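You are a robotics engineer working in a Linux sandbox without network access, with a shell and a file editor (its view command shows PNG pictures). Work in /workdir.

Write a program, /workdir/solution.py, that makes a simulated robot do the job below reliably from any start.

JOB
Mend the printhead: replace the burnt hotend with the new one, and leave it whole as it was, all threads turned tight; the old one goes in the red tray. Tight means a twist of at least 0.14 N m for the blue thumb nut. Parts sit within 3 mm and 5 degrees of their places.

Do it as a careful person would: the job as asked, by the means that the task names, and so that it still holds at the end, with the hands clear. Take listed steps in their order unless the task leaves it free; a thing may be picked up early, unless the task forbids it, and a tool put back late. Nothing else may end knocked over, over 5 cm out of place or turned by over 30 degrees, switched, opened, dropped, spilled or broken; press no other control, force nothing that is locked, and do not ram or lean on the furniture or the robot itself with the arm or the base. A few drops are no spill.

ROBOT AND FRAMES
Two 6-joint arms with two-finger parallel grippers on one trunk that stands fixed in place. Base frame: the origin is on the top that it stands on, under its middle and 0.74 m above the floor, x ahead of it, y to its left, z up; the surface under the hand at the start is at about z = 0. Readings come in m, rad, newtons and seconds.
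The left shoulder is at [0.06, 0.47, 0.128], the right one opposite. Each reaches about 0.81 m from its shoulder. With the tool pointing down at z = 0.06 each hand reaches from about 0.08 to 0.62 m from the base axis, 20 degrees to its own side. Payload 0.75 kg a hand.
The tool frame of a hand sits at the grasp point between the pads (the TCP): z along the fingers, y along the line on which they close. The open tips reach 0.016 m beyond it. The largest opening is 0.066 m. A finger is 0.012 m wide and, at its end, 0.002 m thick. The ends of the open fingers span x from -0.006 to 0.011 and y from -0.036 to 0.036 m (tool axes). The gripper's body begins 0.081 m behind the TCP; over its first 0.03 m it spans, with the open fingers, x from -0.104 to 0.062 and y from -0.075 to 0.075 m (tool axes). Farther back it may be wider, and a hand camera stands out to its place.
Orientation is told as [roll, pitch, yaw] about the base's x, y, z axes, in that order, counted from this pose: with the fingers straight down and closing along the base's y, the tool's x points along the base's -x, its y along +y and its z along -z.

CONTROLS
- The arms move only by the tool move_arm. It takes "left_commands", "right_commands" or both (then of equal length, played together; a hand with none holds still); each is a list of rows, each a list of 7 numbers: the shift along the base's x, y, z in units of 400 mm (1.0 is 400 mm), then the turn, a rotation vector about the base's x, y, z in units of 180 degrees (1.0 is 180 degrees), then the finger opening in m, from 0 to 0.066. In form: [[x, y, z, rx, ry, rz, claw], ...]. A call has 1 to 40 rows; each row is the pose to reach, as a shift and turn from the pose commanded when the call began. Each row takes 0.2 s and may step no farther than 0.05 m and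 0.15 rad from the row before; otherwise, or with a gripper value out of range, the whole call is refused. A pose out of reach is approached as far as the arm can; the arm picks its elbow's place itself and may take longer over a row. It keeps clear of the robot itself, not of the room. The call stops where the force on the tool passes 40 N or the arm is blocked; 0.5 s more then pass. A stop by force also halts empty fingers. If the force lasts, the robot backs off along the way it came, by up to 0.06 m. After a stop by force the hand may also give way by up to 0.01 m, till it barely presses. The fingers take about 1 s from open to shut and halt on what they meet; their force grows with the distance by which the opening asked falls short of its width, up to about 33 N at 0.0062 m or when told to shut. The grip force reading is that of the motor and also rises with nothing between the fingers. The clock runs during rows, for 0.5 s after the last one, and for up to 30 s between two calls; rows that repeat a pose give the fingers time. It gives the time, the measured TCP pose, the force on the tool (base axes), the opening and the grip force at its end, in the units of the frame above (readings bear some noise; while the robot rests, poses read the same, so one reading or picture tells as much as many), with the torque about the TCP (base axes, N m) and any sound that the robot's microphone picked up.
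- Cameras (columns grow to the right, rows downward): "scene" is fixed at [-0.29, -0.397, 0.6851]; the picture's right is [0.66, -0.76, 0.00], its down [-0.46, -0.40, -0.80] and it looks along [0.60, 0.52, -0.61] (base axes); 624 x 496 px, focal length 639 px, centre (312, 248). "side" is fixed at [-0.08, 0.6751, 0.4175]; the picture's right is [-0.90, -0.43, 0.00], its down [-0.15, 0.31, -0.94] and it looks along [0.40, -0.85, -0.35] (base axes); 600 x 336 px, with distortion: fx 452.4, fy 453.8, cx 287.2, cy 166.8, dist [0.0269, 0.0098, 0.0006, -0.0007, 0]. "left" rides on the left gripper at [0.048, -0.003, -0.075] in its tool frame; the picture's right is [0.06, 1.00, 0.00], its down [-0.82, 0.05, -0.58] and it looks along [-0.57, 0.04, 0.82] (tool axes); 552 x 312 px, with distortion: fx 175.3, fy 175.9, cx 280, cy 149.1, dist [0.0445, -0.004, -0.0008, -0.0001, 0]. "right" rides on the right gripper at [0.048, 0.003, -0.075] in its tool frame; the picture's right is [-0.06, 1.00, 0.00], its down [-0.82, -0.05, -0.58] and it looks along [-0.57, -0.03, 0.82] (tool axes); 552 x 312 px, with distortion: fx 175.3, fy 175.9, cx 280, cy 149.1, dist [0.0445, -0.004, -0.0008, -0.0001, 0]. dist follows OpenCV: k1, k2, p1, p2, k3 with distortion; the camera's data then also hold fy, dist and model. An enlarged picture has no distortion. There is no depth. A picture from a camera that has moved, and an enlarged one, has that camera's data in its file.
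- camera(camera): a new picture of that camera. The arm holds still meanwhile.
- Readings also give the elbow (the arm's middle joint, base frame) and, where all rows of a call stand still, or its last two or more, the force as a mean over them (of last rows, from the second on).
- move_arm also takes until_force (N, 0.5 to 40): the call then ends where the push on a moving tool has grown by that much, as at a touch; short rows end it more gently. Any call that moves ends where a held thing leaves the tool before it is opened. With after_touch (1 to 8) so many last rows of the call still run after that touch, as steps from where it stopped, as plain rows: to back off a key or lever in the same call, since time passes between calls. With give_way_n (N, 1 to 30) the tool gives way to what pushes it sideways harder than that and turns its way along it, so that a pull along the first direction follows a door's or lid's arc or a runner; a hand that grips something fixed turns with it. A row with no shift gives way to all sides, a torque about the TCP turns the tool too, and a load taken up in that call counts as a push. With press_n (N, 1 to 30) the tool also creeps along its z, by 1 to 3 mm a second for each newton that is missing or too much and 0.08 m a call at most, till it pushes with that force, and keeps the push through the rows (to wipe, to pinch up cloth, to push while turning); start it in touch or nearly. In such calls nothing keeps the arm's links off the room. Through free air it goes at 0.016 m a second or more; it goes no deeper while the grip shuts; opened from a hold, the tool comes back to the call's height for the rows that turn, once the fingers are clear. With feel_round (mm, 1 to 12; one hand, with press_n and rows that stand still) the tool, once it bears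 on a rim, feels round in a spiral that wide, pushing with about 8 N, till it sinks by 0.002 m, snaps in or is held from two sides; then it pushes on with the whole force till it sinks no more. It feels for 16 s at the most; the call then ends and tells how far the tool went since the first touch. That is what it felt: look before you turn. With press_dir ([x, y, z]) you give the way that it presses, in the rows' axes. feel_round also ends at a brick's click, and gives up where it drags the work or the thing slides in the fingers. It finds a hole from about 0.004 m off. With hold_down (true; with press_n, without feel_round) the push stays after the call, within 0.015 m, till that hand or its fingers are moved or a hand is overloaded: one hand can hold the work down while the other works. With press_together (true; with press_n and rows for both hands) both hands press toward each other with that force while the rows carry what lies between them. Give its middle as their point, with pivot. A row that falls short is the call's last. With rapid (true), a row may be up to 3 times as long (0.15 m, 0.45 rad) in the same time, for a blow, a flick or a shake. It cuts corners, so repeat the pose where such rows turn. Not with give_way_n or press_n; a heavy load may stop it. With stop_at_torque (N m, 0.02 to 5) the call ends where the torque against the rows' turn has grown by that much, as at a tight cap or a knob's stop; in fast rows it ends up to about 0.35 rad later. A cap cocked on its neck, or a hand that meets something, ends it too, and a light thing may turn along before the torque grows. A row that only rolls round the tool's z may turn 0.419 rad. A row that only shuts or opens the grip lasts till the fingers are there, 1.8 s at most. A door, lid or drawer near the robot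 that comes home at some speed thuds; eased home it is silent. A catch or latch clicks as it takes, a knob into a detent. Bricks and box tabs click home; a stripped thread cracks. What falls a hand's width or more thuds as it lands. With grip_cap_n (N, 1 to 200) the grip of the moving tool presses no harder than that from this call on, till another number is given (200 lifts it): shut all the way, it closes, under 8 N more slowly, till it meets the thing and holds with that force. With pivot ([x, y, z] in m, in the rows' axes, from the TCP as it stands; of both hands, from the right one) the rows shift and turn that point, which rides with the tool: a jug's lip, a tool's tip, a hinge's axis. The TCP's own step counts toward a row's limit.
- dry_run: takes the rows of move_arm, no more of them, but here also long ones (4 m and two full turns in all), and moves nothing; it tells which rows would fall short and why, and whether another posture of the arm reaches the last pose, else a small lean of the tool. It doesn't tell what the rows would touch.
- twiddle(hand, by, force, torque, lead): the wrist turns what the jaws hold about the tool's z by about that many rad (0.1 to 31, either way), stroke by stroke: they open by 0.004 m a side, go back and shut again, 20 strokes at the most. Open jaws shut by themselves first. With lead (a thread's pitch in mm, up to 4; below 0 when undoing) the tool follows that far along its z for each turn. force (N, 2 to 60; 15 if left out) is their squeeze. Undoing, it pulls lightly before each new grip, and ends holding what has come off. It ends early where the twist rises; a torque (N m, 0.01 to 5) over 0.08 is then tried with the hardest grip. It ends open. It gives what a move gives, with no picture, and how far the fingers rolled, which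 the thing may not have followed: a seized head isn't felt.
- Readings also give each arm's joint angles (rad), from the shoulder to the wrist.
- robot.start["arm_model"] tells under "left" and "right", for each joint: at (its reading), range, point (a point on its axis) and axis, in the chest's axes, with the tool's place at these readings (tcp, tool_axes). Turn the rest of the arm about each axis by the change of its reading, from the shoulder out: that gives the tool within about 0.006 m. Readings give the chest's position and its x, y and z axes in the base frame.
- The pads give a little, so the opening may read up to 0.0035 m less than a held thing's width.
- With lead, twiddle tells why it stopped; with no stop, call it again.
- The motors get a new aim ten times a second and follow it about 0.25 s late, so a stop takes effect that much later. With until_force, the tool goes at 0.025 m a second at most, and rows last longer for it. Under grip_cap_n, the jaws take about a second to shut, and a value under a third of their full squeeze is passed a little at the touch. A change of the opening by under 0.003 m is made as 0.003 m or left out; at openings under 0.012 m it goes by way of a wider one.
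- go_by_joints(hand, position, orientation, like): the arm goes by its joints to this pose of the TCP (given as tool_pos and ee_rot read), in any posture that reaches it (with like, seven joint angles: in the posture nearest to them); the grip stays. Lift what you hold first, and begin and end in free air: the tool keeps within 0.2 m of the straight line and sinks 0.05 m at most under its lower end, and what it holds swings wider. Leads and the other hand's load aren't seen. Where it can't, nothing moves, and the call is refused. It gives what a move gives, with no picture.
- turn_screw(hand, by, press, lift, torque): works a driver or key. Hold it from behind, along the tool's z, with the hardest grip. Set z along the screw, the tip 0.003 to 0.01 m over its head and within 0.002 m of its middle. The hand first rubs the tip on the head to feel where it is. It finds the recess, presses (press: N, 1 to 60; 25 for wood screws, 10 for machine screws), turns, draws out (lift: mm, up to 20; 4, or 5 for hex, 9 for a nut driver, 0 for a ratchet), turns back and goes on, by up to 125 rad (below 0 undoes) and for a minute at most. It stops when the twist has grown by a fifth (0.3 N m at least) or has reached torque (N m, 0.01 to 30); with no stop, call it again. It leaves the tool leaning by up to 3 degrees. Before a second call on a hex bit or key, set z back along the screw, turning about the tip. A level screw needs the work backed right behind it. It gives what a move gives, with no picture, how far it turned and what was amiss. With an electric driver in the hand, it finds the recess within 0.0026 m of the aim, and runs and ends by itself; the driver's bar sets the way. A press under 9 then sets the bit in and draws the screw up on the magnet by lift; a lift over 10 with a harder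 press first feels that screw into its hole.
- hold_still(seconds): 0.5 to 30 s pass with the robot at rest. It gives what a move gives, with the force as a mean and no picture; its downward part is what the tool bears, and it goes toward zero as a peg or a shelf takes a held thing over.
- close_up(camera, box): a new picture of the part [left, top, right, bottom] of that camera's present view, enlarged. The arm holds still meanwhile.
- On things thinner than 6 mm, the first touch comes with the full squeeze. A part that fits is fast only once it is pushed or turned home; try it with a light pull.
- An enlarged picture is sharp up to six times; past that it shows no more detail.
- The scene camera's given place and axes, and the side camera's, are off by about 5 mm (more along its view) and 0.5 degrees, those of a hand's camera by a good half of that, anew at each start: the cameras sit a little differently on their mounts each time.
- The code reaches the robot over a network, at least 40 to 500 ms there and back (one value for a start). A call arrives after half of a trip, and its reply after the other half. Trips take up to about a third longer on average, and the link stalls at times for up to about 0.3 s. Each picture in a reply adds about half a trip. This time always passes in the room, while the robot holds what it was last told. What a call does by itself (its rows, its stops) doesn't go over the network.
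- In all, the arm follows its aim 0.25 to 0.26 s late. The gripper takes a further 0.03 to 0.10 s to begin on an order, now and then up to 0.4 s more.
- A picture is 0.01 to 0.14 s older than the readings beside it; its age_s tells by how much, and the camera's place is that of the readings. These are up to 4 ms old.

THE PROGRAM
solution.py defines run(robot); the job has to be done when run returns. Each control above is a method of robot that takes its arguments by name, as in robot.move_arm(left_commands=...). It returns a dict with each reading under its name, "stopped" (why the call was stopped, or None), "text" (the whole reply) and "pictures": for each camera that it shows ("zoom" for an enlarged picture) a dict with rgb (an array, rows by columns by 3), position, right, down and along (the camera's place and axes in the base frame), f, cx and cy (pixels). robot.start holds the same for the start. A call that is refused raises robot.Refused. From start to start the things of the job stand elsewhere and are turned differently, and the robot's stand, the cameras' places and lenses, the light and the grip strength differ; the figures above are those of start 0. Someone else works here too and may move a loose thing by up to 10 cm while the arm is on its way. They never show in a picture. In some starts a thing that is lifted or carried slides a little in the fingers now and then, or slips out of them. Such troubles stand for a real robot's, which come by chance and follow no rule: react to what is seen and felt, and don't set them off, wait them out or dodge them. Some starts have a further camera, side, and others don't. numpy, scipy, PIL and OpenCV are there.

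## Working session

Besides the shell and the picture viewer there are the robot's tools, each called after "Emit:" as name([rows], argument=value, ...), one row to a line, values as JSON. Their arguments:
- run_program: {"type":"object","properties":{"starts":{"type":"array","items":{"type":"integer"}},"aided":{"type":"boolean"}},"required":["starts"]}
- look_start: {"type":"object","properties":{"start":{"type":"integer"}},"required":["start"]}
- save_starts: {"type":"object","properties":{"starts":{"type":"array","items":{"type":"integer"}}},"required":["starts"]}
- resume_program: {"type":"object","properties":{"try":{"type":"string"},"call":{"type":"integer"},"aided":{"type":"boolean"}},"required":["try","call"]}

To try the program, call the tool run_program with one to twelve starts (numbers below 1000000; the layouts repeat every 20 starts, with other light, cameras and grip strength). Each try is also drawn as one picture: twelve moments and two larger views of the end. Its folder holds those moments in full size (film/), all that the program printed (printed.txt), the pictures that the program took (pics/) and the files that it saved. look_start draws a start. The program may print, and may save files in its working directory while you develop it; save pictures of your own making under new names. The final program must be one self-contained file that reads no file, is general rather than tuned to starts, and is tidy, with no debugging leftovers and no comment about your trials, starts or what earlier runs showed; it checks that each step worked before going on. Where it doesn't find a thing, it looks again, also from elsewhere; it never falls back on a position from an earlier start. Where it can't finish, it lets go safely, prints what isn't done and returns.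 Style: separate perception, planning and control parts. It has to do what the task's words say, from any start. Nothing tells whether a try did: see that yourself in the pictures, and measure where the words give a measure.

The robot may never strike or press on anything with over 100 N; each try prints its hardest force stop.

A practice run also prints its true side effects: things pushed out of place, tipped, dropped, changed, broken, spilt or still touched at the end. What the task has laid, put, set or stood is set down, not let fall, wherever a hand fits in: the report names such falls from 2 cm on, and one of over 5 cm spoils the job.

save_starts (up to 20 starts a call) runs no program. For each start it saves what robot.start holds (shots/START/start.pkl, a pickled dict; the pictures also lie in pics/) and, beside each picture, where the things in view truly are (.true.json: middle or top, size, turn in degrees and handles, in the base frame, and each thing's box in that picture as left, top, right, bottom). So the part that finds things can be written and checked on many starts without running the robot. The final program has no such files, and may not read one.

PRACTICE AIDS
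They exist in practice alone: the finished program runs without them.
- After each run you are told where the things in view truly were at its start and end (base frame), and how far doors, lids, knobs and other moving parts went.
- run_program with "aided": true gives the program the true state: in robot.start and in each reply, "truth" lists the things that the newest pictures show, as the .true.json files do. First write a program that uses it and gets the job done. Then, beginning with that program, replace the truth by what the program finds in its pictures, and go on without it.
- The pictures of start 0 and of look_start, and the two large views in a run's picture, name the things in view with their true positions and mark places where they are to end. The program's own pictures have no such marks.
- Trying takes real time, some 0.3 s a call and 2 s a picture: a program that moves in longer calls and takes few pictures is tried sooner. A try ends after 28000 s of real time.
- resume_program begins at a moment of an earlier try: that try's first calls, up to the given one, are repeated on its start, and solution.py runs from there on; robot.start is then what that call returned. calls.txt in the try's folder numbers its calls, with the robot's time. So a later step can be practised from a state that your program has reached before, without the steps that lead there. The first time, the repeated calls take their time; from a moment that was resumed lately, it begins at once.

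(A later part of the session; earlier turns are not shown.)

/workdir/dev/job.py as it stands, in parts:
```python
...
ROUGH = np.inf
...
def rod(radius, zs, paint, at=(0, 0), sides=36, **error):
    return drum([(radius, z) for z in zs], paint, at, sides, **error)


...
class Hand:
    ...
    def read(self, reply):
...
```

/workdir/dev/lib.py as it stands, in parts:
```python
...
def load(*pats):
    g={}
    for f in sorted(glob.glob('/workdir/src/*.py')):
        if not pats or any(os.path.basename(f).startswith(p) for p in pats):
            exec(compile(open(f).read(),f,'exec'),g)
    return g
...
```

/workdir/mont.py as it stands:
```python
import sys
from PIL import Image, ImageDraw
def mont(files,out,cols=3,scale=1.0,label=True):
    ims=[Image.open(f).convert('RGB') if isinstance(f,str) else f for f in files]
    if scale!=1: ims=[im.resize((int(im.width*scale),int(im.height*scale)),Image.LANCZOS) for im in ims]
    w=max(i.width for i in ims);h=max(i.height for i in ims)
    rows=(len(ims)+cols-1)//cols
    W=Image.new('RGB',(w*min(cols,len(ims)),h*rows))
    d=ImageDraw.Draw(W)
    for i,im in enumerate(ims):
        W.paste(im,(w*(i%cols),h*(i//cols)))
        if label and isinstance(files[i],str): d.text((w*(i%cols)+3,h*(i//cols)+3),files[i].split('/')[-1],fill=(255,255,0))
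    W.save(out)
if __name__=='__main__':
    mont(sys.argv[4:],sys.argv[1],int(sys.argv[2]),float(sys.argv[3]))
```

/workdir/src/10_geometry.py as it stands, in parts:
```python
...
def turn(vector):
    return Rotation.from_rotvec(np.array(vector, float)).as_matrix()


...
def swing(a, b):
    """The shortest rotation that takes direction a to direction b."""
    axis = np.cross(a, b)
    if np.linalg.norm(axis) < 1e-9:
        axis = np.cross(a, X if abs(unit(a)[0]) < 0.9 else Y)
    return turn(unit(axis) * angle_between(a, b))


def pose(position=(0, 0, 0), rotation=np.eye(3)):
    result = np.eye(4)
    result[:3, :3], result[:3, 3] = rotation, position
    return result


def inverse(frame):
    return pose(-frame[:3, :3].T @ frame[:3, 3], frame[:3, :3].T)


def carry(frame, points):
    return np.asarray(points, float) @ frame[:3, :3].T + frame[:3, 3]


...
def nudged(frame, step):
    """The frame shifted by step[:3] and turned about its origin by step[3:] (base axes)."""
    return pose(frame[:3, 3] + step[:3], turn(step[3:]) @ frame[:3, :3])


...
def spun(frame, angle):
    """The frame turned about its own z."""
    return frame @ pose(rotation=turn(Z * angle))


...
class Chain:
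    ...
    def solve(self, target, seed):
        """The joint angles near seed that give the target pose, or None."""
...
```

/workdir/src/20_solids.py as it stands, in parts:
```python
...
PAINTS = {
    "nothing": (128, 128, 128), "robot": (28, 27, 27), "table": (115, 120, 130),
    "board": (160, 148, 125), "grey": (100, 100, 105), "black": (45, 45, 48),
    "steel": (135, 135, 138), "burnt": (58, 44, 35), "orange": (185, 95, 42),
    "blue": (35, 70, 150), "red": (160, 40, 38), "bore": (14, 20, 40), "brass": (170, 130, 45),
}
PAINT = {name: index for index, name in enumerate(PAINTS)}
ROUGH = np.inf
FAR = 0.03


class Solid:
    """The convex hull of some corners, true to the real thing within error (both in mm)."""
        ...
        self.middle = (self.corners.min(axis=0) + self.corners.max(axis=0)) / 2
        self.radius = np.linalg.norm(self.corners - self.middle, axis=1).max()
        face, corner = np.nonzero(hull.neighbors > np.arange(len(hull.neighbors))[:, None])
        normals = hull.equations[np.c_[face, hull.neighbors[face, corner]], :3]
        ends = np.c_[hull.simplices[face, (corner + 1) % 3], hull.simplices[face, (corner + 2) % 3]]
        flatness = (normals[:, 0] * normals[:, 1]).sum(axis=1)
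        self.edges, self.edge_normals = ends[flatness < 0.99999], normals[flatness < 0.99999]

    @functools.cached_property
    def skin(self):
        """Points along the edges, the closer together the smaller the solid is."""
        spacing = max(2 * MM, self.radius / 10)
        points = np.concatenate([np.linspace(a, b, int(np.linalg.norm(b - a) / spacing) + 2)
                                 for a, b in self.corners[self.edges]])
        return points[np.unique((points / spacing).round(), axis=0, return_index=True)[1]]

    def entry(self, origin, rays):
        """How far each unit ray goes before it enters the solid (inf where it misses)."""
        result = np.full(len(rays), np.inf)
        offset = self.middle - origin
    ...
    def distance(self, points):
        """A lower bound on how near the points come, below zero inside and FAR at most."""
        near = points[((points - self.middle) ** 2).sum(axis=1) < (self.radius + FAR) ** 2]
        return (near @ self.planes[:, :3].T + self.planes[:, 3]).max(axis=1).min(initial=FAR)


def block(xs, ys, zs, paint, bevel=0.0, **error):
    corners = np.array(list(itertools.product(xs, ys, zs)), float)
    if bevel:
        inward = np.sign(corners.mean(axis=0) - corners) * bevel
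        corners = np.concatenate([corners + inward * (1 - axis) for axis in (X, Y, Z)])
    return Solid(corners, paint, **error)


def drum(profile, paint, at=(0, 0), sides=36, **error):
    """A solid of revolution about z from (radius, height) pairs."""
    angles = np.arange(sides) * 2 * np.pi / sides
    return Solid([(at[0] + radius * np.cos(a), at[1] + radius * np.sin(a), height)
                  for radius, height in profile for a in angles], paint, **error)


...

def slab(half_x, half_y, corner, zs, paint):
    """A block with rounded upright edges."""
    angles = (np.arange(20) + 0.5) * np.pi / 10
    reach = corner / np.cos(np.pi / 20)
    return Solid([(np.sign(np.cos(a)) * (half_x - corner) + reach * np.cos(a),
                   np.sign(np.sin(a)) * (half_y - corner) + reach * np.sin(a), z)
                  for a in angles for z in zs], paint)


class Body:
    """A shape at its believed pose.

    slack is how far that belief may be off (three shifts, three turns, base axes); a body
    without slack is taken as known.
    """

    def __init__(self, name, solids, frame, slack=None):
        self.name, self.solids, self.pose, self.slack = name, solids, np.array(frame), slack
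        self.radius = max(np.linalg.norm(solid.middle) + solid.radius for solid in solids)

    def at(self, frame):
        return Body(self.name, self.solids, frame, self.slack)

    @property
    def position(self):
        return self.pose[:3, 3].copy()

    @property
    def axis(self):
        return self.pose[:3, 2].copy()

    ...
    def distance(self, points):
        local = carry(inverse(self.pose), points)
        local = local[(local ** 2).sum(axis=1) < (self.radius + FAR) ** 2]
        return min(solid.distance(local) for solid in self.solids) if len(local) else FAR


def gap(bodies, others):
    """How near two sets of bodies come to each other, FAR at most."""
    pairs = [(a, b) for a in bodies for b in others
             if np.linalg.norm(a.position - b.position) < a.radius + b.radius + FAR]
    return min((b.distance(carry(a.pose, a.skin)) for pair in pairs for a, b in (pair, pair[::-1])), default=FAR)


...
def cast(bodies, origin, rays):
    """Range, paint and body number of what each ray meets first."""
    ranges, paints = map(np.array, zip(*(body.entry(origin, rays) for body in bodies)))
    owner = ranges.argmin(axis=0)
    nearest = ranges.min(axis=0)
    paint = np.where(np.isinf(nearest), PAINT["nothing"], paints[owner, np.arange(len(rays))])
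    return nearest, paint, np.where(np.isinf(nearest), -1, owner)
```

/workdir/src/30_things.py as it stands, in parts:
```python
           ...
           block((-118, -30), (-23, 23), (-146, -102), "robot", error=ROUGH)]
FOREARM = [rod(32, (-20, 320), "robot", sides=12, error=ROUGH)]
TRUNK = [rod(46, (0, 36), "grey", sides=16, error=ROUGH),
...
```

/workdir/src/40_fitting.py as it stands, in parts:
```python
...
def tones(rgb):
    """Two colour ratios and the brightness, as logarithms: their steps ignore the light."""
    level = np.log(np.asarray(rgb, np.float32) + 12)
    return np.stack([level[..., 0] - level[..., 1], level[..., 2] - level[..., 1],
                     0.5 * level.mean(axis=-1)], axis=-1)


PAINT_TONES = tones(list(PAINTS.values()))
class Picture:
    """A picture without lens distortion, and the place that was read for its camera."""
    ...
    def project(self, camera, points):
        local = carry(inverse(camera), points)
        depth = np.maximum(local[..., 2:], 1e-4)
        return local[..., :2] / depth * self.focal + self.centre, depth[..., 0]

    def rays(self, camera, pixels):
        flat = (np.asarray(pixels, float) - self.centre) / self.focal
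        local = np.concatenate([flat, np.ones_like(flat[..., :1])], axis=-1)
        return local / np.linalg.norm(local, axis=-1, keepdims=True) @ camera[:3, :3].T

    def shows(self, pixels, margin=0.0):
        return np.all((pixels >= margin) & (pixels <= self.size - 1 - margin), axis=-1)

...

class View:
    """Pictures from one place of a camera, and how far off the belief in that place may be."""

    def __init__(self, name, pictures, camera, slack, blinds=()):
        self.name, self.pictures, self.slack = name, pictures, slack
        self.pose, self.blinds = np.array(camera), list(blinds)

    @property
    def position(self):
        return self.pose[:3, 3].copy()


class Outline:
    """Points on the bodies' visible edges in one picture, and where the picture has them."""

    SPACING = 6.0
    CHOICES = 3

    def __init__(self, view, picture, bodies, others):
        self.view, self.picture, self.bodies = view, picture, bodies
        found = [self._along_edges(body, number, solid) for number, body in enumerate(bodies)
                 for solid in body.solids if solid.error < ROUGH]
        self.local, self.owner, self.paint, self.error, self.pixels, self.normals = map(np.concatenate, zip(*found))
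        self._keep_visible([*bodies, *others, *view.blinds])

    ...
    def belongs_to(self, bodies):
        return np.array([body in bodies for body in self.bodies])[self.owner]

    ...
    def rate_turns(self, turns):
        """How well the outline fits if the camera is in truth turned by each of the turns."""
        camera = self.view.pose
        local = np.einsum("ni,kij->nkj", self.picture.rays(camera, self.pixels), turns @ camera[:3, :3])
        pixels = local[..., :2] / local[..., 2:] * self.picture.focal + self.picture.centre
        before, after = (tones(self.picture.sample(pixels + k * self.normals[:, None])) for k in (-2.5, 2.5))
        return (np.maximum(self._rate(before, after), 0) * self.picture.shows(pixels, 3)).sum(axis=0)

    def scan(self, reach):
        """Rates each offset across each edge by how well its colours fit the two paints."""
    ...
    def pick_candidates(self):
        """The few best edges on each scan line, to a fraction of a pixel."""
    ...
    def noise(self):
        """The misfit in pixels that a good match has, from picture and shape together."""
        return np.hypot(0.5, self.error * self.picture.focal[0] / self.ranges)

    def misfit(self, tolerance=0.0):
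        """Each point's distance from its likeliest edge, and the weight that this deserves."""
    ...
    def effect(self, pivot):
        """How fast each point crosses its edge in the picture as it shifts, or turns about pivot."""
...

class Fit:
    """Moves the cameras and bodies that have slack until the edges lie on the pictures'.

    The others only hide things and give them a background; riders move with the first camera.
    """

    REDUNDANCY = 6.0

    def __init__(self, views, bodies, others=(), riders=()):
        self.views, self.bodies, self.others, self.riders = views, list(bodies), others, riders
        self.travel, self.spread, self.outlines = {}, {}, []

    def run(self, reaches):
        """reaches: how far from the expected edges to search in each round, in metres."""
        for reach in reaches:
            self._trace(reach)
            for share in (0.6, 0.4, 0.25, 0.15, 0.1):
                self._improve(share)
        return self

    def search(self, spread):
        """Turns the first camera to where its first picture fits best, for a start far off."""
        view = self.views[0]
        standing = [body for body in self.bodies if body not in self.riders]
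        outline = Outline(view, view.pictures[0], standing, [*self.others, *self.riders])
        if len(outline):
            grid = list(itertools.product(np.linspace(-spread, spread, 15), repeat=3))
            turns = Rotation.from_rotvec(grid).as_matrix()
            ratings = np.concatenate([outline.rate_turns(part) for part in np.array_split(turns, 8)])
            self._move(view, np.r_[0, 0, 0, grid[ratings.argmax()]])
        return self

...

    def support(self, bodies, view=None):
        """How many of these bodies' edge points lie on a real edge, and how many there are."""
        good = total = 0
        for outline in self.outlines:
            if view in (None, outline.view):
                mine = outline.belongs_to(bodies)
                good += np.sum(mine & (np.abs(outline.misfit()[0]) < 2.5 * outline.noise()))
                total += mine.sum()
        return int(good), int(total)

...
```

```bash
cd /workdir; cat src/70_hand.py dev/h.py dev/x.py build.py
```

```text
# ======================================================================================
# Control, part 1: one arm
# ======================================================================================

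class Hand:
    """One arm with its gripper. Poses given to it and by it are the true ones.

    A joint sags below its aim, and sticks until the aim leads it by a dead band; the sag is
    learnt from each free move. Its reading is off by an offset that each look measures anew.
    """

    DEAD_BAND = np.array([4.5, 9.5, 5, 1, 1, 3]) * 1e-3
    SCATTER = np.array([1.5, 3, 3.5, 2.5, 3, 3]) * 1e-3

    def __init__(self, robot, side):
        self.robot, self.side = robot, side
        self.chain = Chain(robot.start, side)
        self.offsets, self.seen_at = np.zeros(6), None
        self.sag = np.array([0, 15, 9, 0, 0, 0]) * 1e-3
        self.held = self.grasp = None
        self.opening = FULL_OPENING
        self.read(robot.start)
        self.aim = self.joints.copy()
        self.mount = inverse(self.tool) @ Picture(robot.start["pictures"][side]).read_pose

    def read(self, reply):
        side = self.side
        angles = np.array(reply[f"{side}_joint angles"])[Chain.MOVING]
        tool, jacobian = self.chain.jacobian(angles)
        self.joints = angles + np.linalg.pinv(jacobian[:3]) @ (reply[f"{side}_tool_pos"] - tool[:3, 3])
        self.width = reply[f"{side}_width"]
        self.force = np.array(reply[f"{side}_wrist_force"])
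        self.torque = np.array(reply[f"{side}_torque"])
        self.reply = reply
        if self.held:
            self.held.pose = self.tool @ self.grasp
        return reply

    @property
    def tool(self):
        return self.chain.forward(self.joints + self.offsets)

    def doubt(self):
        """How far off the believed pose may be, in mm and degrees."""
        if self.seen_at is None:
            return 12, 3
        moved = np.linalg.norm((self.joints - self.seen_at)[:5])
        return min(1 + 8 * moved, 12), min(0.4 + 2 * moved, 3)

    def correct(self, tool):
        """Takes in where a look found the tool and what it holds."""
        self.offsets = self.chain.solve(tool, self.joints + self.offsets) - self.joints
        self.seen_at = self.joints.copy()
        if self.held:
            self.grasp = inverse(tool) @ self.held.pose

    def take(self, body):
        self.held, self.grasp = body, inverse(self.tool) @ body.pose
        body.rides, body.slack = True, IN_HAND

    def let_go(self, leeway):
        self.held.rides, self.held.slack = False, leeway
        self.held = self.grasp = None

    def play(self, aims, **options):
        """Runs through the aims; tells why the arm stopped early, if it did."""
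        for first in range(0, len(aims), 40):
            start = self.chain.forward(self.aim)
            steps = [step_between(start, self.chain.forward(aim)) for aim in aims[first:first + 40]]
            rows = [[*map(float, step[:3] / 0.4), *map(float, step[3:] / np.pi), float(self.opening)] for step in steps]
            reply = self.read(self.robot.move_arm(**{f"{self.side}_commands": rows}, **options))
            if reply["stopped"]:
                self.aim = self.joints.copy()
                return reply["stopped"]
            self.aim = np.array(aims[first:first + 40][-1])

    def jump(self, target):
        """Goes through free air by the joints, which also makes the aim known exactly."""
        aim = self.chain.solve(target, self.joints + self.offsets) - self.offsets - self.sag
        command = self.chain.forward(aim)
        angles = Rotation.from_matrix(command[:3, :3] @ FINGERS_DOWN).as_euler("xyz")
        self.read(self.robot.go_by_joints(hand=self.side, position=command[:3, 3].tolist(), orientation=angles.tolist(),
                                          like=np.insert(aim, 2, 0).tolist()))
        self.aim = aim

    def follow(self, path, free=True, **options):
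        """Leads the joints along a path. A free move is one in which the hand touches nothing."""
        path = np.array([self.joints, *path])
        ways = np.clip(np.diff(path, axis=0) / 0.0005, -1, 1)
        aims = path - self.sag + self.DEAD_BAND * np.r_[ways[:1], ways]
        stopped = self.play(aims, **options)
        if free and not stopped:
            crept = np.abs(self.joints - path[0]) > 0.003
            way = np.where(np.abs(ways[-1]) == 1, ways[-1], np.sign(self.joints - path[0]) * crept)
            self.sag += 0.7 * np.abs(way) * (self.joints - self.aim + self.DEAD_BAND * way - self.sag)
        return stopped

    def move(self, *targets, stride=0.03, **options):
        """Goes through the targets in straight lines."""
        path, here, joints = [], self.tool, self.joints + self.offsets
        for target in targets:
            step = step_between(here, target)
            count = int(max(np.linalg.norm(step[:3]) / stride, np.linalg.norm(step[3:]) / 0.11)) + 1
            for k in range(1, count + 1):
                joints = self.chain.solve(nudged(here, step * k / count), joints)
                path.append(joints - self.offsets)
            here = target
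        return self.follow(path, **options)

    def steer(self, target, tolerance, tries=8):
        """Closes in on a near target, moving only those joints that are likely to help."""
        for _ in range(tries):
            tool, jacobian = self.chain.jacobian(self.joints + self.offsets)
            error, effect = step_between(tool, target) / tolerance, jacobian / tolerance[:, None]
            if np.abs(error).max() < 1:
                return True
            options = []
            for chosen in map(np.array, itertools.product((0, 1), repeat=6)):
                used = effect * chosen
                change = np.linalg.solve(used.T @ used + np.eye(6) / 0.02 ** 2, used.T @ error)
                cost = np.sum((effect @ change - error) ** 2) + np.sum((used * self.SCATTER) ** 2) / 2
                options.append((cost if chosen.any() else np.inf, change))
            self.follow([self.joints + min(options, key=lambda option: option[0])[1]])
        return False

    def roll(self, angle, stride=0.4, **options):
        """Turns the last joint alone, to this angle."""
        count = int(abs(angle - self.aim[5]) / stride) + 1
        return self.play([np.r_[self.aim[:5], a] for a in np.linspace(self.aim[5], angle, count + 1)[1:]], **options)

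    def grip(self, opening, rows=1, **options):
        self.opening = opening
        return self.play([self.aim] * rows, **options)
import sys,pickle,time,os; sys.path.insert(0,'/workdir/dev'); sys.path.insert(0,'/workdir')
import job; from job import *
from PIL import Image
np.set_printoptions(precision=2,suppress=True,linewidth=170)
CUR=None
def current(): return CUR
class Tap:
    def __init__(s,robot,start=None,n=0):
        global CUR; CUR=s
        s.r=robot; s.start=start or robot.start; s.Refused=robot.Refused; s.log=[]; s.n=n; s.truth={}; s.clock=0; s.note(robot.start)
    def __reduce__(s): return (current,())
    def note(s,r):
        for t in r.get('truth',[]) or []:
            k=t['name']
            s.truth[k]=t
        s.lasttruth=r.get('truth'); s.clock=r.get('clock',s.clock)
    def __getattr__(s,n):
        f=getattr(s.r,n)
        def g(**k):
            s.n+=1; r=f(**k); s.note(r)
            s.log.append((s.n,n,k,{a:b for a,b in r.items() if a!='pictures'})); return r
        return g
    def save(s): pickle.dump(s.log,open('log.pkl','wb'))
    def checkpoint(s,name,state):
        pickle.dump((s.start,s.n,pickle.dumps(state)),open(f'cp_{name}.pkl','wb')); print(f'[cp {name} call {s.n} t {s.clock:.0f}]')
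def restore(robot,path):
    start,n,blob=pickle.load(open(path,'rb')); t=Tap(robot,start,n); return t,pickle.loads(blob)
def truth_bench(start):
    th={t['name']:t for t in start['truth']}
    P=np.array(th['printhead']['centre']); P[2]=BOARD_THICKNESS
    b=Bench(pose(P)); c=np.array(th['red tray']['centre']); c[2]=BOARD_THICKNESS; b.tray.pose=pose(c)
    t=th.get('new hotend')
    if t: b.new.pose=pose(t['centre'],turn(Z*t['yaw']*DEG)@turn(X*t['tilt']*DEG))
    return b
def drawn(fit,k=-1,gamma=0.7):
    p=fit.pictures[k]; im=np.clip((p.rgb/255.)**gamma*255,0,255).astype(np.uint8)
    for o in fit.outlines:
        if o.picture is p:
            gaps,_=o.misfit(fit.camera,fit.bodies,0); uv,_=p.project(fit.camera,o.points(fit.bodies))
            for q,g,n in zip(uv,gaps,o.noise()): cv2.circle(im,(int(round(q[0])),int(round(q[1]))),1,(0,255,0) if abs(g)<2.5*n else (255,0,255),-1)
    return Image.fromarray(im)
def err(a,b):
    s=step_between(a,b); return f'{s[:3]/MM} {s[3:]/DEG}'
def rel(bench,T):
    R=inverse(bench.stand.pose)@T; return f'{R[:3,3]/MM} z{R[:3,2]*57.3}'
from h import *
class Exp:
    def __init__(s,robot,state=None):
        s.robot=robot; s.E=Eyes(robot); s.n=robot.n
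        if state: s.b,s.L,s.R=state
        else:
            s.b=truth_bench(robot.start); s.L,s.R=Hand(robot,'left'),Hand(robot,'right')
            for H in (s.L,s.R): s.park(H,True)
        s.P=s.b.stand.position
    def park(s,H,jump=False):
        T=pose([0.22,0.40*(1 if H.side=='left' else -1),0.25],tool_axes())
        H.jump(T) if jump else H.move(pose(H.tool[:3,3]*[1,1,0]+Z*0.17,H.tool[:3,:3]),T)
    def cp(s,name): s.robot.checkpoint(name,(s.b,s.L,s.R))
    def look(s,H,tag,body,rad=0.02,quiet=False,spots=None):
        f=s.E.look(H,s.b,spots or [(s.P+[0,0,0.06],0.06),(body.position,rad)]); drawn(f).save(f'm{s.robot.n:03d}_{tag}.png')
        if not quiet: print(s.robot.n,tag,'in tool',carry(inverse(H.tool),body.position)/MM,'sup %.2f %.2f'%(f.support(*s.b.bodies)[0],f.support(body)[0]),'rel',rel(s.b,body.pose),'stand',(s.b.stand.position-s.P)[:2]/MM,'w %.1f'%(H.width/MM),H.reply.get('sound') or '')
        return f
    def prepare(s,H):
        sg=1 if H.side=='left' else -1
        H.move(pose(s.P+[0.03,sg*0.13,0.16],tool_axes())); H.grip(0.045); s.E.calibrate(H); s.look(H,'far',s.b.stand,0.06,True)
    def unscrew(s,H,nut):
        H.move(pose(nut.position+Z*0.04,tool_axes())); H.opening=0.03; H.roll(2.95)
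        yaw=heading(H.tool@pose(rotation=FINGERS_DOWN)); nut.slack=slack(1,1,2,0.3); tol=slack(0.7,0.8,1.3)
        over=lambda h: pose(nut.position+Z*h,tool_axes(yaw))@pose([-0.0025,0,0])
        H.move(over(0.03)); s.look(H,'hover',nut,quiet=True); H.steer(over(0.03),tol*2)
        H.move(over(0.016),stride=0.005); s.look(H,'down',nut,quiet=True)
        for k in range(11):
            H.steer(over(0.014),slack(1,1,1.3)); H.grip(0.0,grip_cap_n=20); st=H.roll(-2.95)
            s.look(H,'end',nut); h=carry(inverse(s.b.stand.pose),nut.position)[2]
            if st: print(st)
            if h>0.1005:
                t=H.tool; H.move(shifted(t,Z*0.003),free=False); print('   pull',err(t,H.tool),H.force); s.look(H,'pulled',nut)
                if carry(inverse(s.b.stand.pose),nut.position)[2]>h+0.001: return True
            H.grip(0.03); H.roll(2.95); s.look(H,'back',nut,quiet=True)
    def setdown(s,H,body,xy,h,opening,rad=0.02):
        want=lambda z: pose([*xy,z],body.pose[:3,:3]@np.eye(3))
        R=swing(body.axis,Z)@body.pose[:3,:3]
        goal=lambda z: pose([*xy,BOARD_THICKNESS+h+z],R)@inverse(H.grasp)
        H.move(shifted(goal(0),Z*(H.tool[2,3]-goal(0)[2,3])),goal(0.012)); s.look(H,'low',body,spots=[(body.position,rad)])
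        H.move(goal(-0.002),stride=0.004,free=False); s.look(H,'set',body,spots=[(body.position,rad)]); print('   z',body.position[2]/MM,H.force)
        H.let_go(slack(3,5,1,0)); H.grip(opening); H.move(shifted(H.tool,Z*0.03)); s.look(H,'left',body,spots=[(body.position,rad)]); body.slack=ON_BOARD
        H.move(shifted(H.tool,Z*(0.16-H.tool[2,3])))
import glob,sys
text=''.join(open(f).read() for f in sorted(glob.glob('/workdir/src/*.py')))
open('/workdir/dev/job.py','w').write(text)
if 'final' in sys.argv: open('/workdir/solution.py','w').write(text)
compile(text,'job','exec'); print(len(text.splitlines()),'lines')
```

View /workdir/start0/pics/000_scene.png

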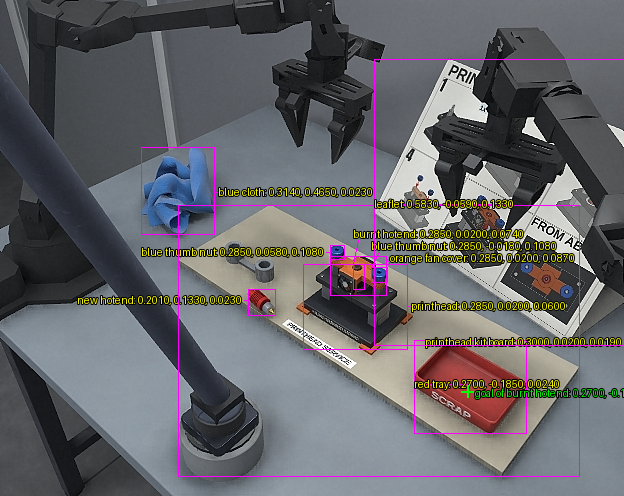

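```bash
cd /workdir; cat solution.py; ls shots/0 shots/0/pics; cat shots/0/pics/*scene.true.json; ls runs; cat dev/t8.py; cat dev/t7.py
```

```text
import sys; sys.path.insert(0,'/workdir/dev')
from x import *
def run(robot):
    robot=Tap(robot)
    try: main(Exp(robot))
    finally: robot.save()
def main(x):
    for H,nut,sg in ((x.R,x.b.nuts[0],-1),(x.L,x.b.nuts[1],1)):
        x.prepare(H)
        if not x.unscrew(H,nut): return
        H.take(nut); H.move(shifted(H.tool,Z*0.02),stride=0.01); x.look(H,'lifted',nut)
        x.setdown(H,nut,x.P[:2]+[0.03,sg*0.105],0.0065,0.032); x.park(H); x.cp('nut'+H.side)
shots/0:
pics
start.pkl

shots/0/pics:
000_left.json
000_left.png
000_left.true.json
000_right.json
000_right.png
000_right.true.json
000_scene.json
000_scene.png
000_scene.true.json
000_side.json
000_side.png
000_side.true.json
{"time_s": 0.0, "things": [{"name": "new hotend", "centre": [0.201, 0.133, 0.023], "size": [0.022, 0.022, 0.061], "yaw": 171.0, "tilt": 90, "foot_top_z": [0.012, 0.034], "box": [248, 289, 275, 315]}, {"name": "orange fan cover", "centre": [0.285, 0.02, 0.087], "size": [0.096, 0.054, 0.029], "yaw": -90.0, "tilt": 0, "foot_top_z": [0.073, 0.102], "box": [330, 256, 386, 295]}, {"name": "blue thumb nut", "centre": [0.285, 0.058, 0.108], "size": [0.02, 0.02, 0.013], "yaw": -90.0, "tilt": 0, "foot_top_z": [0.102, 0.115], "box": [330, 245, 344, 259]}, {"name": "blue thumb nut", "centre": [0.285, -0.018, 0.108], "size": [0.02, 0.02, 0.013], "yaw": -90.0, "tilt": 0, "foot_top_z": [0.102, 0.115], "box": [371, 267, 387, 282]}, {"name": "burnt hotend", "centre": [0.285, 0.02, 0.074], "size": [0.022, 0.022, 0.061], "yaw": -90.0, "tilt": 0, "foot_top_z": [0.044, 0.105], "box": [353, 264, 364, 289]}, {"name": "head scrap", "top": [0.27, -0.185, 0.016], "size":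 [0.114, 0.084], "yaw": -90.0}, {"name": "red tray", "centre": [0.27, -0.185, 0.024], "size": [0.12, 0.09, 0.024], "yaw": -90.0, "tilt": 0, "foot_top_z": [0.012, 0.036], "box": [414, 340, 526, 433]}, {"name": "printhead", "centre": [0.285, 0.02, 0.06], "size": [0.13, 0.09, 0.097], "yaw": -90.0, "tilt": 0, "foot_top_z": [0.012, 0.109], "box": [303, 264, 407, 349]}, {"name": "printhead kit board", "centre": [0.3, 0.02, 0.019], "size": [0.6, 0.22, 0.038], "yaw": -90.0, "tilt": 0, "foot_top_z": [0.0, 0.038], "box": [178, 205, 579, 476]}, {"name": "leaflet", "centre": [0.583, -0.059, 0.133], "size": [0.42, 0.193, 0.265], "yaw": -101.0, "tilt": 0, "foot_top_z": [0.0, 0.265], "box": [374, 59, 624, 345]}, {"name": "blue cloth", "centre": [0.314, 0.465, 0.023], "corners": [[0.237, 0.489, 0.001], [0.244, 0.376, 0.007], [0.404, 0.491, 0.044], [0.388, 0.533, 0.016]], "top_z": 0.069, "own_corners": [[0.237, 0.489, 0.001], [0.244, 0.376, 0.007], [0.391, 0.499, 0.001], [0.298, 0.526, 0.018]], "lies_open": 0.21, "box": [141, 147, 214, 234]}]}002_start4
003_start4
004_start4
004_start5
004_start6
005_start4
005_start5
006_start25
006_start4
007_start18
007_start20
007_start28
008_start0
009_start0
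010_start0
011_start0
011_start21
012_start22
013_start22
014_start22
015_start22
016_start22
017_start22
018_start0
from h import *
from mont import mont
ims=[]
for s in (11,13,0,5):
    st=pickle.load(open(f'/workdir/shots/{s}/start.pkl','rb')); p=Picture(st['pictures']['scene']); im=p.rgb.copy()
    K=Chain(st,'right'); T,pts,_=K.lay_out(K.rest)
    for S,F in [(x,np.eye(4)) for x in TRUNK]+[(x,T) for x in GRIPPER]+[(FOREARM[0],pose(pts[4],swing(Z,pts[2]-pts[4])))]:
        uv,d=p.project(p.read_pose,carry(F,S.corners))
        if d.min()>0.05: cv2.polylines(im,[cv2.convexHull(uv.round().astype(np.int32))],True,(0,255,0),1)
    ims.append(Image.fromarray(im))
    print(p.read_pose[:3,3],K.span,K.limits.T,K.posture(T)-K.rest)
mont(ims,'/workdir/view/a.png',2,1)
from h import *
import json,glob
from mont import mont
fs=sorted(glob.glob('/workdir/runs/018_start0/pics/*.png')); k=[i for i,f in enumerate(fs) if f.endswith('left.png')][1:]
r=[i for i,f in enumerate(fs) if f.endswith('right.png')]
def c(f,box,s=2): return Image.fromarray(np.clip((np.array(Image.open(f).convert('RGB'))/255.)**0.7*255,0,255).astype(np.uint8)).crop(box).resize(((box[2]-box[0])*s,(box[3]-box[1])*s),Image.BICUBIC)
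rr=[i for i in r if i<k[0]]
mont([c(fs[k[3]+2],(150,40,410,300)),c(fs[k[1]+1],(150,20,410,280)),c(fs[rr[-4]+1],(130,20,390,280))],'/workdir/view/a.png',3,1)
```

```bash
cd /workdir; python3 - <<'E'
import re
s=open('src/30_things.py').read()
a=s.index('TRUNK =')
s=s[:a]+'''TRUNK = [rod(48, (0, 36), "grey", sides=16, error=ROUGH),
         rod(44, (36, 95), "robot", sides=16, error=ROUGH),
         *(Solid([(24 * np.cos(a) - POLE_LEAN * (z - 70), 22 * np.sin(a), z)
                  for a in np.arange(12) * np.pi / 6 for z in (low, low + 150)], "robot", ROUGH)
           for low in range(95, 900, 150))]
'''
s=s.replace('FOREARM = [rod(32,','POLE_LEAN = 0.36\nFOREARM = [rod(38,')
open('src/30_things.py','w').write(s)
E
python3 build.py; cd dev; python3 t8.py
```

```text
846 lines
[-0.13  0.53  0.79] 0.6058494909464625 [[-3.05 -1.82  0.03 -3.05 -1.83 -3.05]
 [ 3.05  1.22  3.11  3.05  2.2   3.05]] [0. 0. 0. 0. 0. 0.]
[-0.12 -0.55  0.71] 0.6058637322857989 [[-3.05 -1.82  0.03 -3.05 -1.83 -3.05]
 [ 3.05  1.22  3.11  3.05  2.2   3.05]] [ 0.  0.  0.  0. -0.  0.]
[-0.29 -0.4   0.69] 0.6058407772627104 [[-3.05 -1.82  0.03 -3.05 -1.83 -3.05]
 [ 3.05  1.22  3.11  3.05  2.2   3.05]] [0. 0. 0. 0. 0. 0.]
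[-0.28 -0.39  0.67] 0.6058924936892929 [[-3.05 -1.82  0.03 -3.05 -1.83 -3.05]
 [ 3.05  1.22  3.11  3.05  2.2   3.05]] [ 0.  0.  0. -0. -0.  0.]
```

View /workdir/view/a.png

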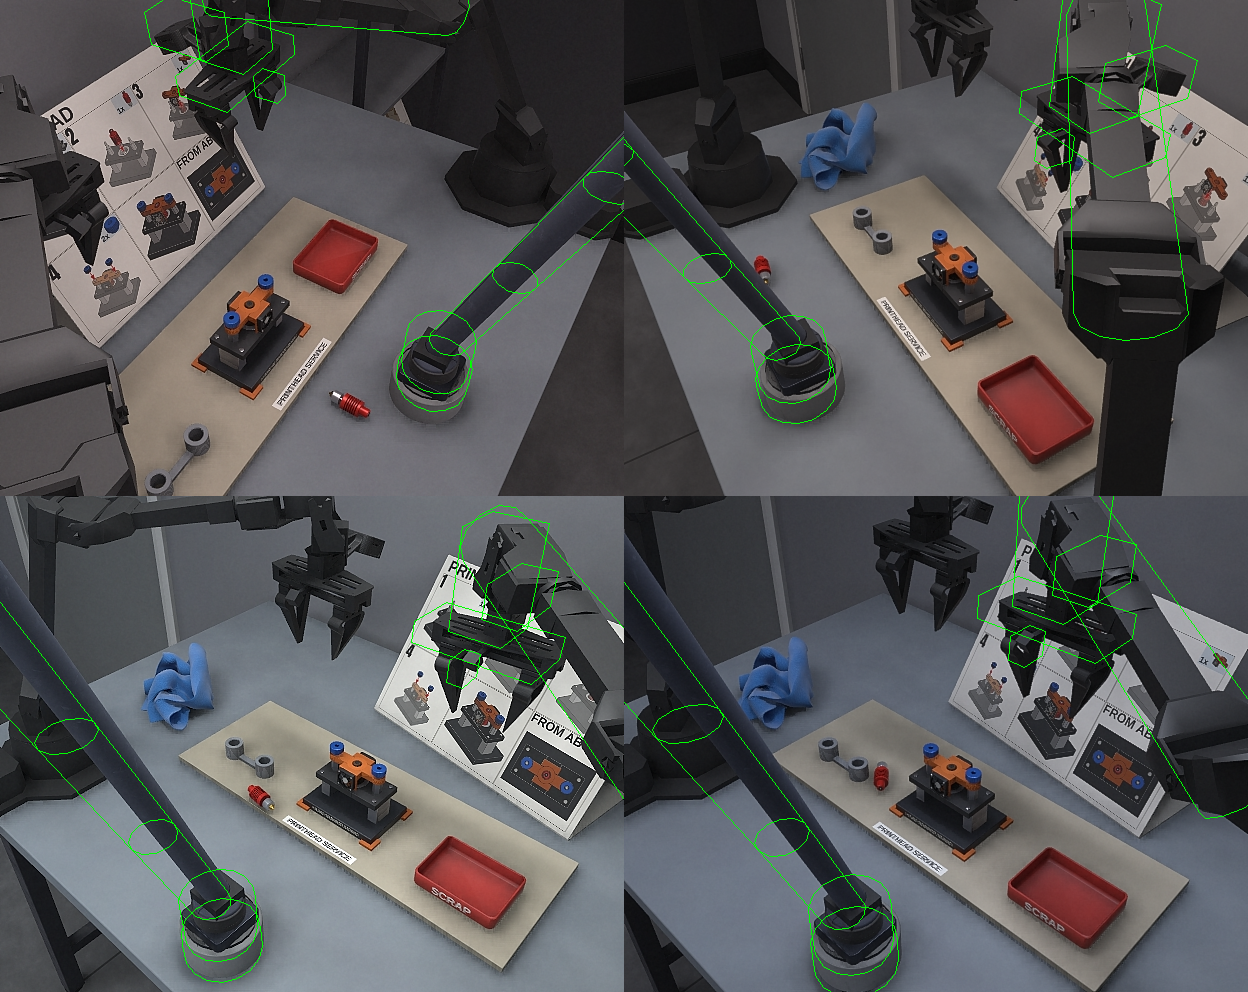

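```bash
cd /workdir/dev; cat > t9.py <<'E'
from h import *
for s,uvs in ((11,[(447,333),(530,245),(615,155)]),(13,[(171,330),(90,245),(5,155)]),(0,[(215,394),(110,255),(10,120)])):
    st=pickle.load(open(f'/workdir/shots/{s}/start.pkl','rb')); p=Picture(st['pictures']['scene'])
    r=p.rays(p.read_pose,np.array(uvs)); o=p.read_pose[:3,3]
    print((o+r*(-o[1]/r[:,1])[:,None])*1000)
E
python3 t9.py
```

```text
[[  -6.28    0.    108.56]
 [ -67.65    0.    296.4 ]
 [-110.67    0.    427.88]]
[[ 11.6    0.   109.57]
 [-50.56   0.   269.77]
 [-97.15   0.   391.12]]
[[  -0.34    0.    109.44]
 [ -85.36    0.    361.06]
 [-130.97    0.    499.23]]
```

```bash
cd /workdir; python3 - <<'E'
s=open('src/20_solids.py').read()
a=s.index('def slab('); b=s.index('class Body:')
s=s[:a]+'''def basin(half_x, half_y, corner, floor, height, paint):
    """A floor and four walls, with rounded upright edges."""
    rim = [np.array([sx * (half_x - corner + corner * np.cos(a)), sy * (half_y - corner + corner * np.sin(a))])
           for sx in BOTH for sy in BOTH for a in np.linspace(0, np.pi / 2, 5)]
    walls = [[point for point in rim if s * point[k] > half - corner / 3]
             for k, half in enumerate((half_x, half_y)) for s in BOTH]
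    return [Solid([(*point, z) for point in outline for z in (0, top)], paint, error=0.25)
            for outline, top in ((rim, floor), *((wall, height) for wall in walls))]


'''+s[b:]
a=s.index('class Body:'); b=s.index('    @property\n    def position')
s=s[:a]+'''class Body:
    """A shape at its believed pose."""

    def __init__(self, name, solids, frame):
        self.name, self.solids, self.pose = name, solids, np.array(frame)
        self.radius = max(np.linalg.norm(solid.middle) + solid.radius for solid in solids)

    def at(self, frame):
        return Body(self.name, self.solids, frame)

'''+s[b:]
s=s.replace('''    @functools.cached_property
    def skin(self):
        return np.concatenate([solid.skin for solid in self.solids])
''','''    @property
    def skin(self):
        return carry(self.pose, np.concatenate([solid.skin for solid in self.solids]))

    @property
    def bottom(self):
        return min(carry(self.pose, solid.corners)[:, 2].min() for solid in self.solids)
''')
s=s.replace('b.distance(carry(a.pose, a.skin))','b.distance(a.skin)')
s=s.replace('FAR = 0.03\n','FAR = 0.03\nBOTH = (-1, 1)\n')
open('src/20_solids.py','w').write(s)
E
cat > src/30_things.py <<'E'


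# ======================================================================================
# The things of the job, in mm. The stand's frame is on the board under its middle, with y
# along its length; the board uses the same frame. Loose parts have theirs in their middle,
# with z up as they are built in and y along the line on which the fingers take them.
# ======================================================================================

BOARD_THICKNESS = 12 * MM
BOARD_X, BOARD_Y = (-95, 125), (-300, 300)
STUD_SPAN = 38
TRAY_FLOOR = 4 * MM

TABLE = [block((-500, 700), (-900, 900), (-40, -12), "table", error=ROUGH)]
BOARD = [block(BOARD_X, BOARD_Y, (-12, 0), "board", bevel=1.5),
         block((-34, -26), (160, 230), (0, 4), "grey", error=ROUGH),
         *(rod(15, (0, 25.7), "grey", (-30, y)) for y in (160, 230)),
         *(block((sx * x, sx * 51.5), (sy * y, sy * 71.5), (0, 4.5), "orange")
           for sx in BOTH for sy in BOTH for x, y in ((45.5, 49.5), (29.5, 65.5)))]
LEAFLET_ROOM = [Solid([(x, y, z) for z in (-12, 270) for x in (139 + 0.35 * z, 400) for y in (low, low + 200)],
                      "robot", ROUGH) for low in range(-400, 400, 200)]
STAND = [block((-45, 45), (-65, 65), (0, 14), "black", bevel=1.0),
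         block((-27, 27), (-55, 55), (50, 60), "black", bevel=0.5),
         rod(18.5, (60, 60.2), "steel"),
         *(block((-16, 16), (s * 36, s * 52), (14, 50), "steel") for s in BOTH),
         *(rod(7, (60, 80), "steel", (0, s * STUD_SPAN), 6) for s in BOTH),
         *(rod(2.5, (80, 97), "steel", (0, s * STUD_SPAN), 12) for s in BOTH),
         *(rod(2.7, (60, 61.7), "steel", (sx * 20, sy * 48), 16) for sx in BOTH for sy in BOTH)]


def hotend_shape(paint, block_paint):
    return [drum([(0.5, -30.5), (3.3, -27.5), (3.3, -24.5)], "brass", sides=12, error=ROUGH),
            rod(7.9, (-24.5, -13), block_paint),
            rod(2, (-13, -8), "steel", sides=12, error=ROUGH),
            rod(10.9, (-8, 17.5), paint),
            drum([(5.9, 17.5), (5.9, 28.4), (4.6, 29.5)], paint),
            rod(3, (29.5, 30.5), "black", sides=12, error=ROUGH)]


# paint: what a thing is spotted by. rests: the ways it can lie. spins: how many turns about z
# leave it as it is. width, grip_height: where the fingers take it; depth: how far along them.
Kind = namedtuple("Kind", "solids paint rests spins width grip_height depth squeeze", defaults=[None] * 4)
UPRIGHT, LYING, UPSIDE_DOWN = (turn(Y * angle * DEG) for angle in (0, 90, 180))
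ROUND = 24

TRAY = Kind(basin(45, 60, 8.3, 4, 23, "red"), "red", [UPRIGHT], 2)
NUT = Kind([drum([(9.95, -2.5), (10.25, -1.5), (10.25, 4.9), (9.95, 5.9), (9.4, 6.5)], "blue", error=0.3),
            rod(6.5, (-6.5, -2.5), "blue"),
            *(rod(3, (s * 6.5, s * 6.55), "bore", sides=20, error=0.25) for s in BOTH)],
           "blue", [UPRIGHT, LYING, UPSIDE_DOWN], ROUND, 20 * MM, 2 * MM, 12 * MM, 20)
COVER = Kind([block((-STUD_SPAN, STUD_SPAN), (-9, 9), (4.5, 14.3), "orange"),
              block((-16, 16), (-21, 21), (4.5, 14.3), "orange"),
              *(rod(10, (4.5, 14.3), "orange", (s * STUD_SPAN, 0)) for s in BOTH),
              *(block((-16, 16), (s * 19, s * 21), (-14.5, 14.3), "orange") for s in BOTH),
              *(block((-14, 14), (s * 21, s * 27), (-14, 13.9), "black") for s in BOTH)],
             "orange", [UPRIGHT, UPSIDE_DOWN], 2, 54 * MM, 2 * MM, 8 * MM, 25)
NEW_HOTEND, BURNT_HOTEND = (Kind(hotend_shape(*paints), paints[0], [LYING], ROUND, 22 * MM, 10 * MM, 10 * MM, 30)
                            for paints in (("red", "steel"), ("burnt", "burnt")))

# Where the parts belong, in the stand's frame.
HOTEND_SEAT = pose((0, 0, 62.5 * MM))
COVER_SEAT = pose((0, 0, 75.5 * MM), turn(Z * 90 * DEG))
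NUT_SEATS = [pose((0, s * STUD_SPAN * MM, 96.5 * MM)) for s in BOTH]


class Part(Body):
    """A loose thing."""

    def __init__(self, name, kind, frame):
        super().__init__(name, kind.solids, frame)
        self.kind = kind

    def resting(self, rotation, ground):
        """Its pose when it lies, turned so, on a point of some surface."""
        return pose(ground - Z * self.at(pose(rotation=rotation)).bottom, rotation)

    def alike(self, frame):
        """The poses in which it fills the same room as at frame and has its y level."""
        if self.kind.spins == ROUND and abs(frame[2, 2]) < 0.95:
            level = spun(frame, np.arctan2(frame[2, 1], frame[2, 0]))
            return [level, spun(level, np.pi)]
        return [spun(frame, 2 * np.pi * k / self.kind.spins) for k in range(self.kind.spins)]

    def hold(self, pitch):
        """Its pose in the tool's frame when the fingers come at that angle to its axis."""
        tool = pose(Z * self.kind.grip_height, FINGERS_DOWN @ turn(Y * pitch))
        return pose((PAD_MIDDLE, 0, self.kind.depth)) @ inverse(tool)


# The robot's own shape. Fingers and gripper are in the tool's frame.
FINGERTIP = 16 * MM
PAD_MIDDLE = 3 * MM
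FULL_OPENING = 0.066


@functools.lru_cache(maxsize=64)
def finger_shape(opening):
    """Both fingers: the tapering ends exactly, the rest as an envelope."""
    half = opening / 2 / MM
    tip, middle = ((-1.5, 8.55), (-0.1, 1.55), 16), ((-18.2, 17.35), (4.55, 22.6), -30)
    knuckle, root = ((-28, 27), (4.5, 26), -48), ((-28, 27), (4.5, 28), -82)
    return [Solid([(x, s * (half + y), z) for xs, ys, z in sections for x in xs for y in ys], "robot", error)
            for s in BOTH for sections, error in (((tip, middle), 0.15), ((middle, knuckle, root), ROUGH))]


GRIPPER = [block((-36, 36), (-75, 75), (-108, -81), "robot", error=ROUGH),
           block((-32, 32), (-32, 32), (-225, -108), "robot", error=ROUGH),
           block((30, 63), (-10, 10), (-92, -64), "robot", error=ROUGH),
           block((-118, -30), (-23, 23), (-146, -102), "robot", error=ROUGH)]
ARM_LINK = [rod(38, (-20, 320), "robot", sides=12, error=ROUGH)]
TRUNK = [rod(48, (0, 36), "robot", sides=16, error=ROUGH),
         rod(44, (36, 115), "robot", sides=16, error=ROUGH),
         *(Solid([(24 * np.cos(a) - 0.34 * (z - 115), 22 * np.sin(a), z)
                  for a in np.arange(12) * np.pi / 6 for z in (low, low + 150)], "robot", ROUGH)
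           for low in range(115, 900, 150))]
E
python3 - <<'E'
s=open('/workdir/src/40_fitting.py').read()
a=s.index('class View:'); b=s.index('class Outline:')
s=s[:a]+'''class View:
    """Pictures from one place of a camera: its whole view first, then enlargements.

    The blinds are bodies that only hide things from it.
    """

    def __init__(self, name, pictures, camera, blinds=()):
        self.name, self.pictures, self.pose, self.blinds = name, pictures, np.array(camera), list(blinds)

    @property
    def position(self):
        return self.pose[:3, 3].copy()


'''+s[b:]
a=s.index('class Fit:'); b=s.index('    def run(self, reaches)')
s=s[:a]+'''class Fit:
    """Moves views and bodies until the bodies' edges lie on those in the pictures.

    free tells what may move, and by how much; riders tells which bodies move along with it.
    """

    REDUNDANCY = 6.0

    def __init__(self, views, bodies, free, riders=()):
        self.views, self.bodies, self.free, self.riders = views, list(bodies), free, dict(riders)
        self.travel = {thing: np.zeros(6) for thing in free}
        self.outlines = []

'''+s[b:]
a=s.index('    def search(self, spread)'); b=s.index('    def support(')
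s=s[:a]+'''    def search(self, view, spread):
        """Turns a camera to where its first picture fits best, for a start far off."""
        riders = self.riders.get(view, [])
        outline = Outline(view, view.pictures[0], [body for body in self.bodies if body not in riders], riders)
        if len(outline):
            grid = list(itertools.product(np.linspace(-spread, spread, 15), repeat=3))
            turns = Rotation.from_rotvec(grid).as_matrix()
            ratings = np.concatenate([outline.rate_turns(part) for part in np.array_split(turns, 8)])
            self._move(view, np.r_[0, 0, 0, grid[ratings.argmax()]])
        return self

    def _trace(self, reach):
        self.outlines = list(filter(len, (Outline(view, picture, self.bodies)
                                          for view in self.views for picture in view.pictures)))
        for outline in self.outlines:
            pixels = reach * outline.picture.focal[0] / np.median(outline.ranges)
            outline.scan(int(np.clip(pixels, 3, 80)))
            outline.pick_candidates()

    def _improve(self, share):
        """One robust Gauss-Newton step."""
        limits = np.concatenate(list(self.free.values()))
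        normal = np.diag(1 / np.maximum(limits, 1e-8) ** 2)
        pull = -normal @ np.concatenate([self.travel.setdefault(thing, np.zeros(6)) for thing in self.free])
        for outline in self.outlines:
            gaps, trust = outline.misfit(share * outline.offsets[-1])
            rows = np.zeros((len(gaps), len(limits)))
            for k, thing in enumerate(self.free):
                moved = outline.belongs_to([thing, *self.riders.get(thing, ())]) * 1.0 - (thing is outline.view)
                if moved.any():
                    rows[:, 6 * k:6 * k + 6] = outline.effect(thing.position) * moved[:, None]
            weight = trust / outline.noise() ** 2 / self.REDUNDANCY
            normal += rows.T @ (rows * weight[:, None])
            pull += rows.T @ (weight * gaps)
        for thing, step in zip(self.free, np.linalg.solve(normal, pull).reshape(-1, 6)):
            self.travel[thing] += step
            self._move(thing, step)

    def _move(self, thing, step):
        motion = nudged(thing.pose, step) @ inverse(thing.pose)
        for moved in (thing, *self.riders.get(thing, ())):
            moved.pose = motion @ moved.pose

'''+s[b:]
s=s.replace('def __init__(self, view, picture, bodies, others):','def __init__(self, view, picture, bodies, others=()):')
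s=s.replace('''        self.travel = {thing: np.zeros(6) for thing in free}
        self.outlines = []
''','''        self.travel, self.outlines = {}, []
''')
s=s.replace('''    """Pictures from one place of a camera: its whole view first, then enlargements.

    The blinds are bodies that only hide things from it.
    """
''','''    """Pictures from one place of a camera; the blinds are bodies that only hide things from it."""
''')
s+='''

class Evidence:
    """For each pixel, how much better each paint explains it than a known scene does."""

    STRIDE = 2
    SPREAD = np.array([0.16, 0.16, 0.28])

    def __init__(self, view, scene):
        self.view, self.picture = view, view.pictures[0]
        colours = self.picture.smooth[::self.STRIDE, ::self.STRIDE]
        self.pixels = np.indices(colours.shape[:2])[::-1].transpose(1, 2, 0) * self.STRIDE
        rays = self.picture.rays(view.pose, self.pixels.reshape(-1, 2))
        self.ranges, paints, _ = (values.reshape(colours.shape[:2])
                                  for values in cast([*scene, *view.blinds], view.position, rays))
        board = colours[paints == PAINT["board"]]
        if len(board) > 200:
            colours = colours * (PAINTS["board"] / np.median(board, axis=0))
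        offsets = (tones(colours) - PAINT_TONES[:, None, None]) / (self.SPREAD * self._leeway())
        self.match = np.exp(-0.5 * (offsets ** 2).sum(axis=-1))
        known = np.take_along_axis(self.match, paints[None], axis=0)
        self.gain = (self.match - np.maximum(known, 0.25)) * ~np.isin(paints, (PAINT["robot"], PAINT["nothing"]))

    @staticmethod
    def _leeway():
        """Strong colours vary more with the light than greys do."""
        strength = np.linalg.norm(PAINT_TONES[:, :2], axis=1)
        return (1 + strength[:, None] * [1, 1, 0.3])[:, None, None]

    def patches(self, paint, most):
        """The rays to the largest unexplained patches of a paint."""
        mask = cv2.morphologyEx((self.gain[PAINT[paint]] > 0.1).astype(np.uint8), cv2.MORPH_CLOSE, np.ones((2, 2)))
        _, _, stats, middles = cv2.connectedComponentsWithStats(mask)
        areas = stats[1:, cv2.CC_STAT_AREA]
        largest = [k for k in np.argsort(-areas)[:most] if areas[k] >= 5]
        return self.picture.rays(self.view.pose, middles[1:][largest] * self.STRIDE)

    def rate(self, bodies, middle, radius, shifts):
        """For each shift, the area (m^2) that bodies would explain within radius of middle."""
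        eye, across = self.view.position, np.linspace(-radius, radius, 25)
        axes = swing(Z, middle - eye)[:, :2]
        rays = middle - eye + np.array(list(itertools.product(across, across))) @ axes.T
        rays /= np.linalg.norm(rays, axis=1, keepdims=True)
        ranges, paints, owners = cast(bodies, eye, rays)
        hit = owners >= 0
        pixels, _ = self.picture.project(self.view.pose, eye + rays[hit] * ranges[hit, None] + shifts[:, None])
        column, row = np.moveaxis(np.clip(pixels, 0, self.picture.size - 1).astype(int) // self.STRIDE, -1, 0)
        visible = self.picture.shows(pixels) & (ranges[hit] < self.ranges[row, column] + 5 * MM)
        return (self.gain[paints[hit], row, column] * visible).sum(axis=1) * (across[1] - across[0]) ** 2
'''
open('/workdir/src/40_fitting.py','w').write(s)
E
```

```text
(no output)
```

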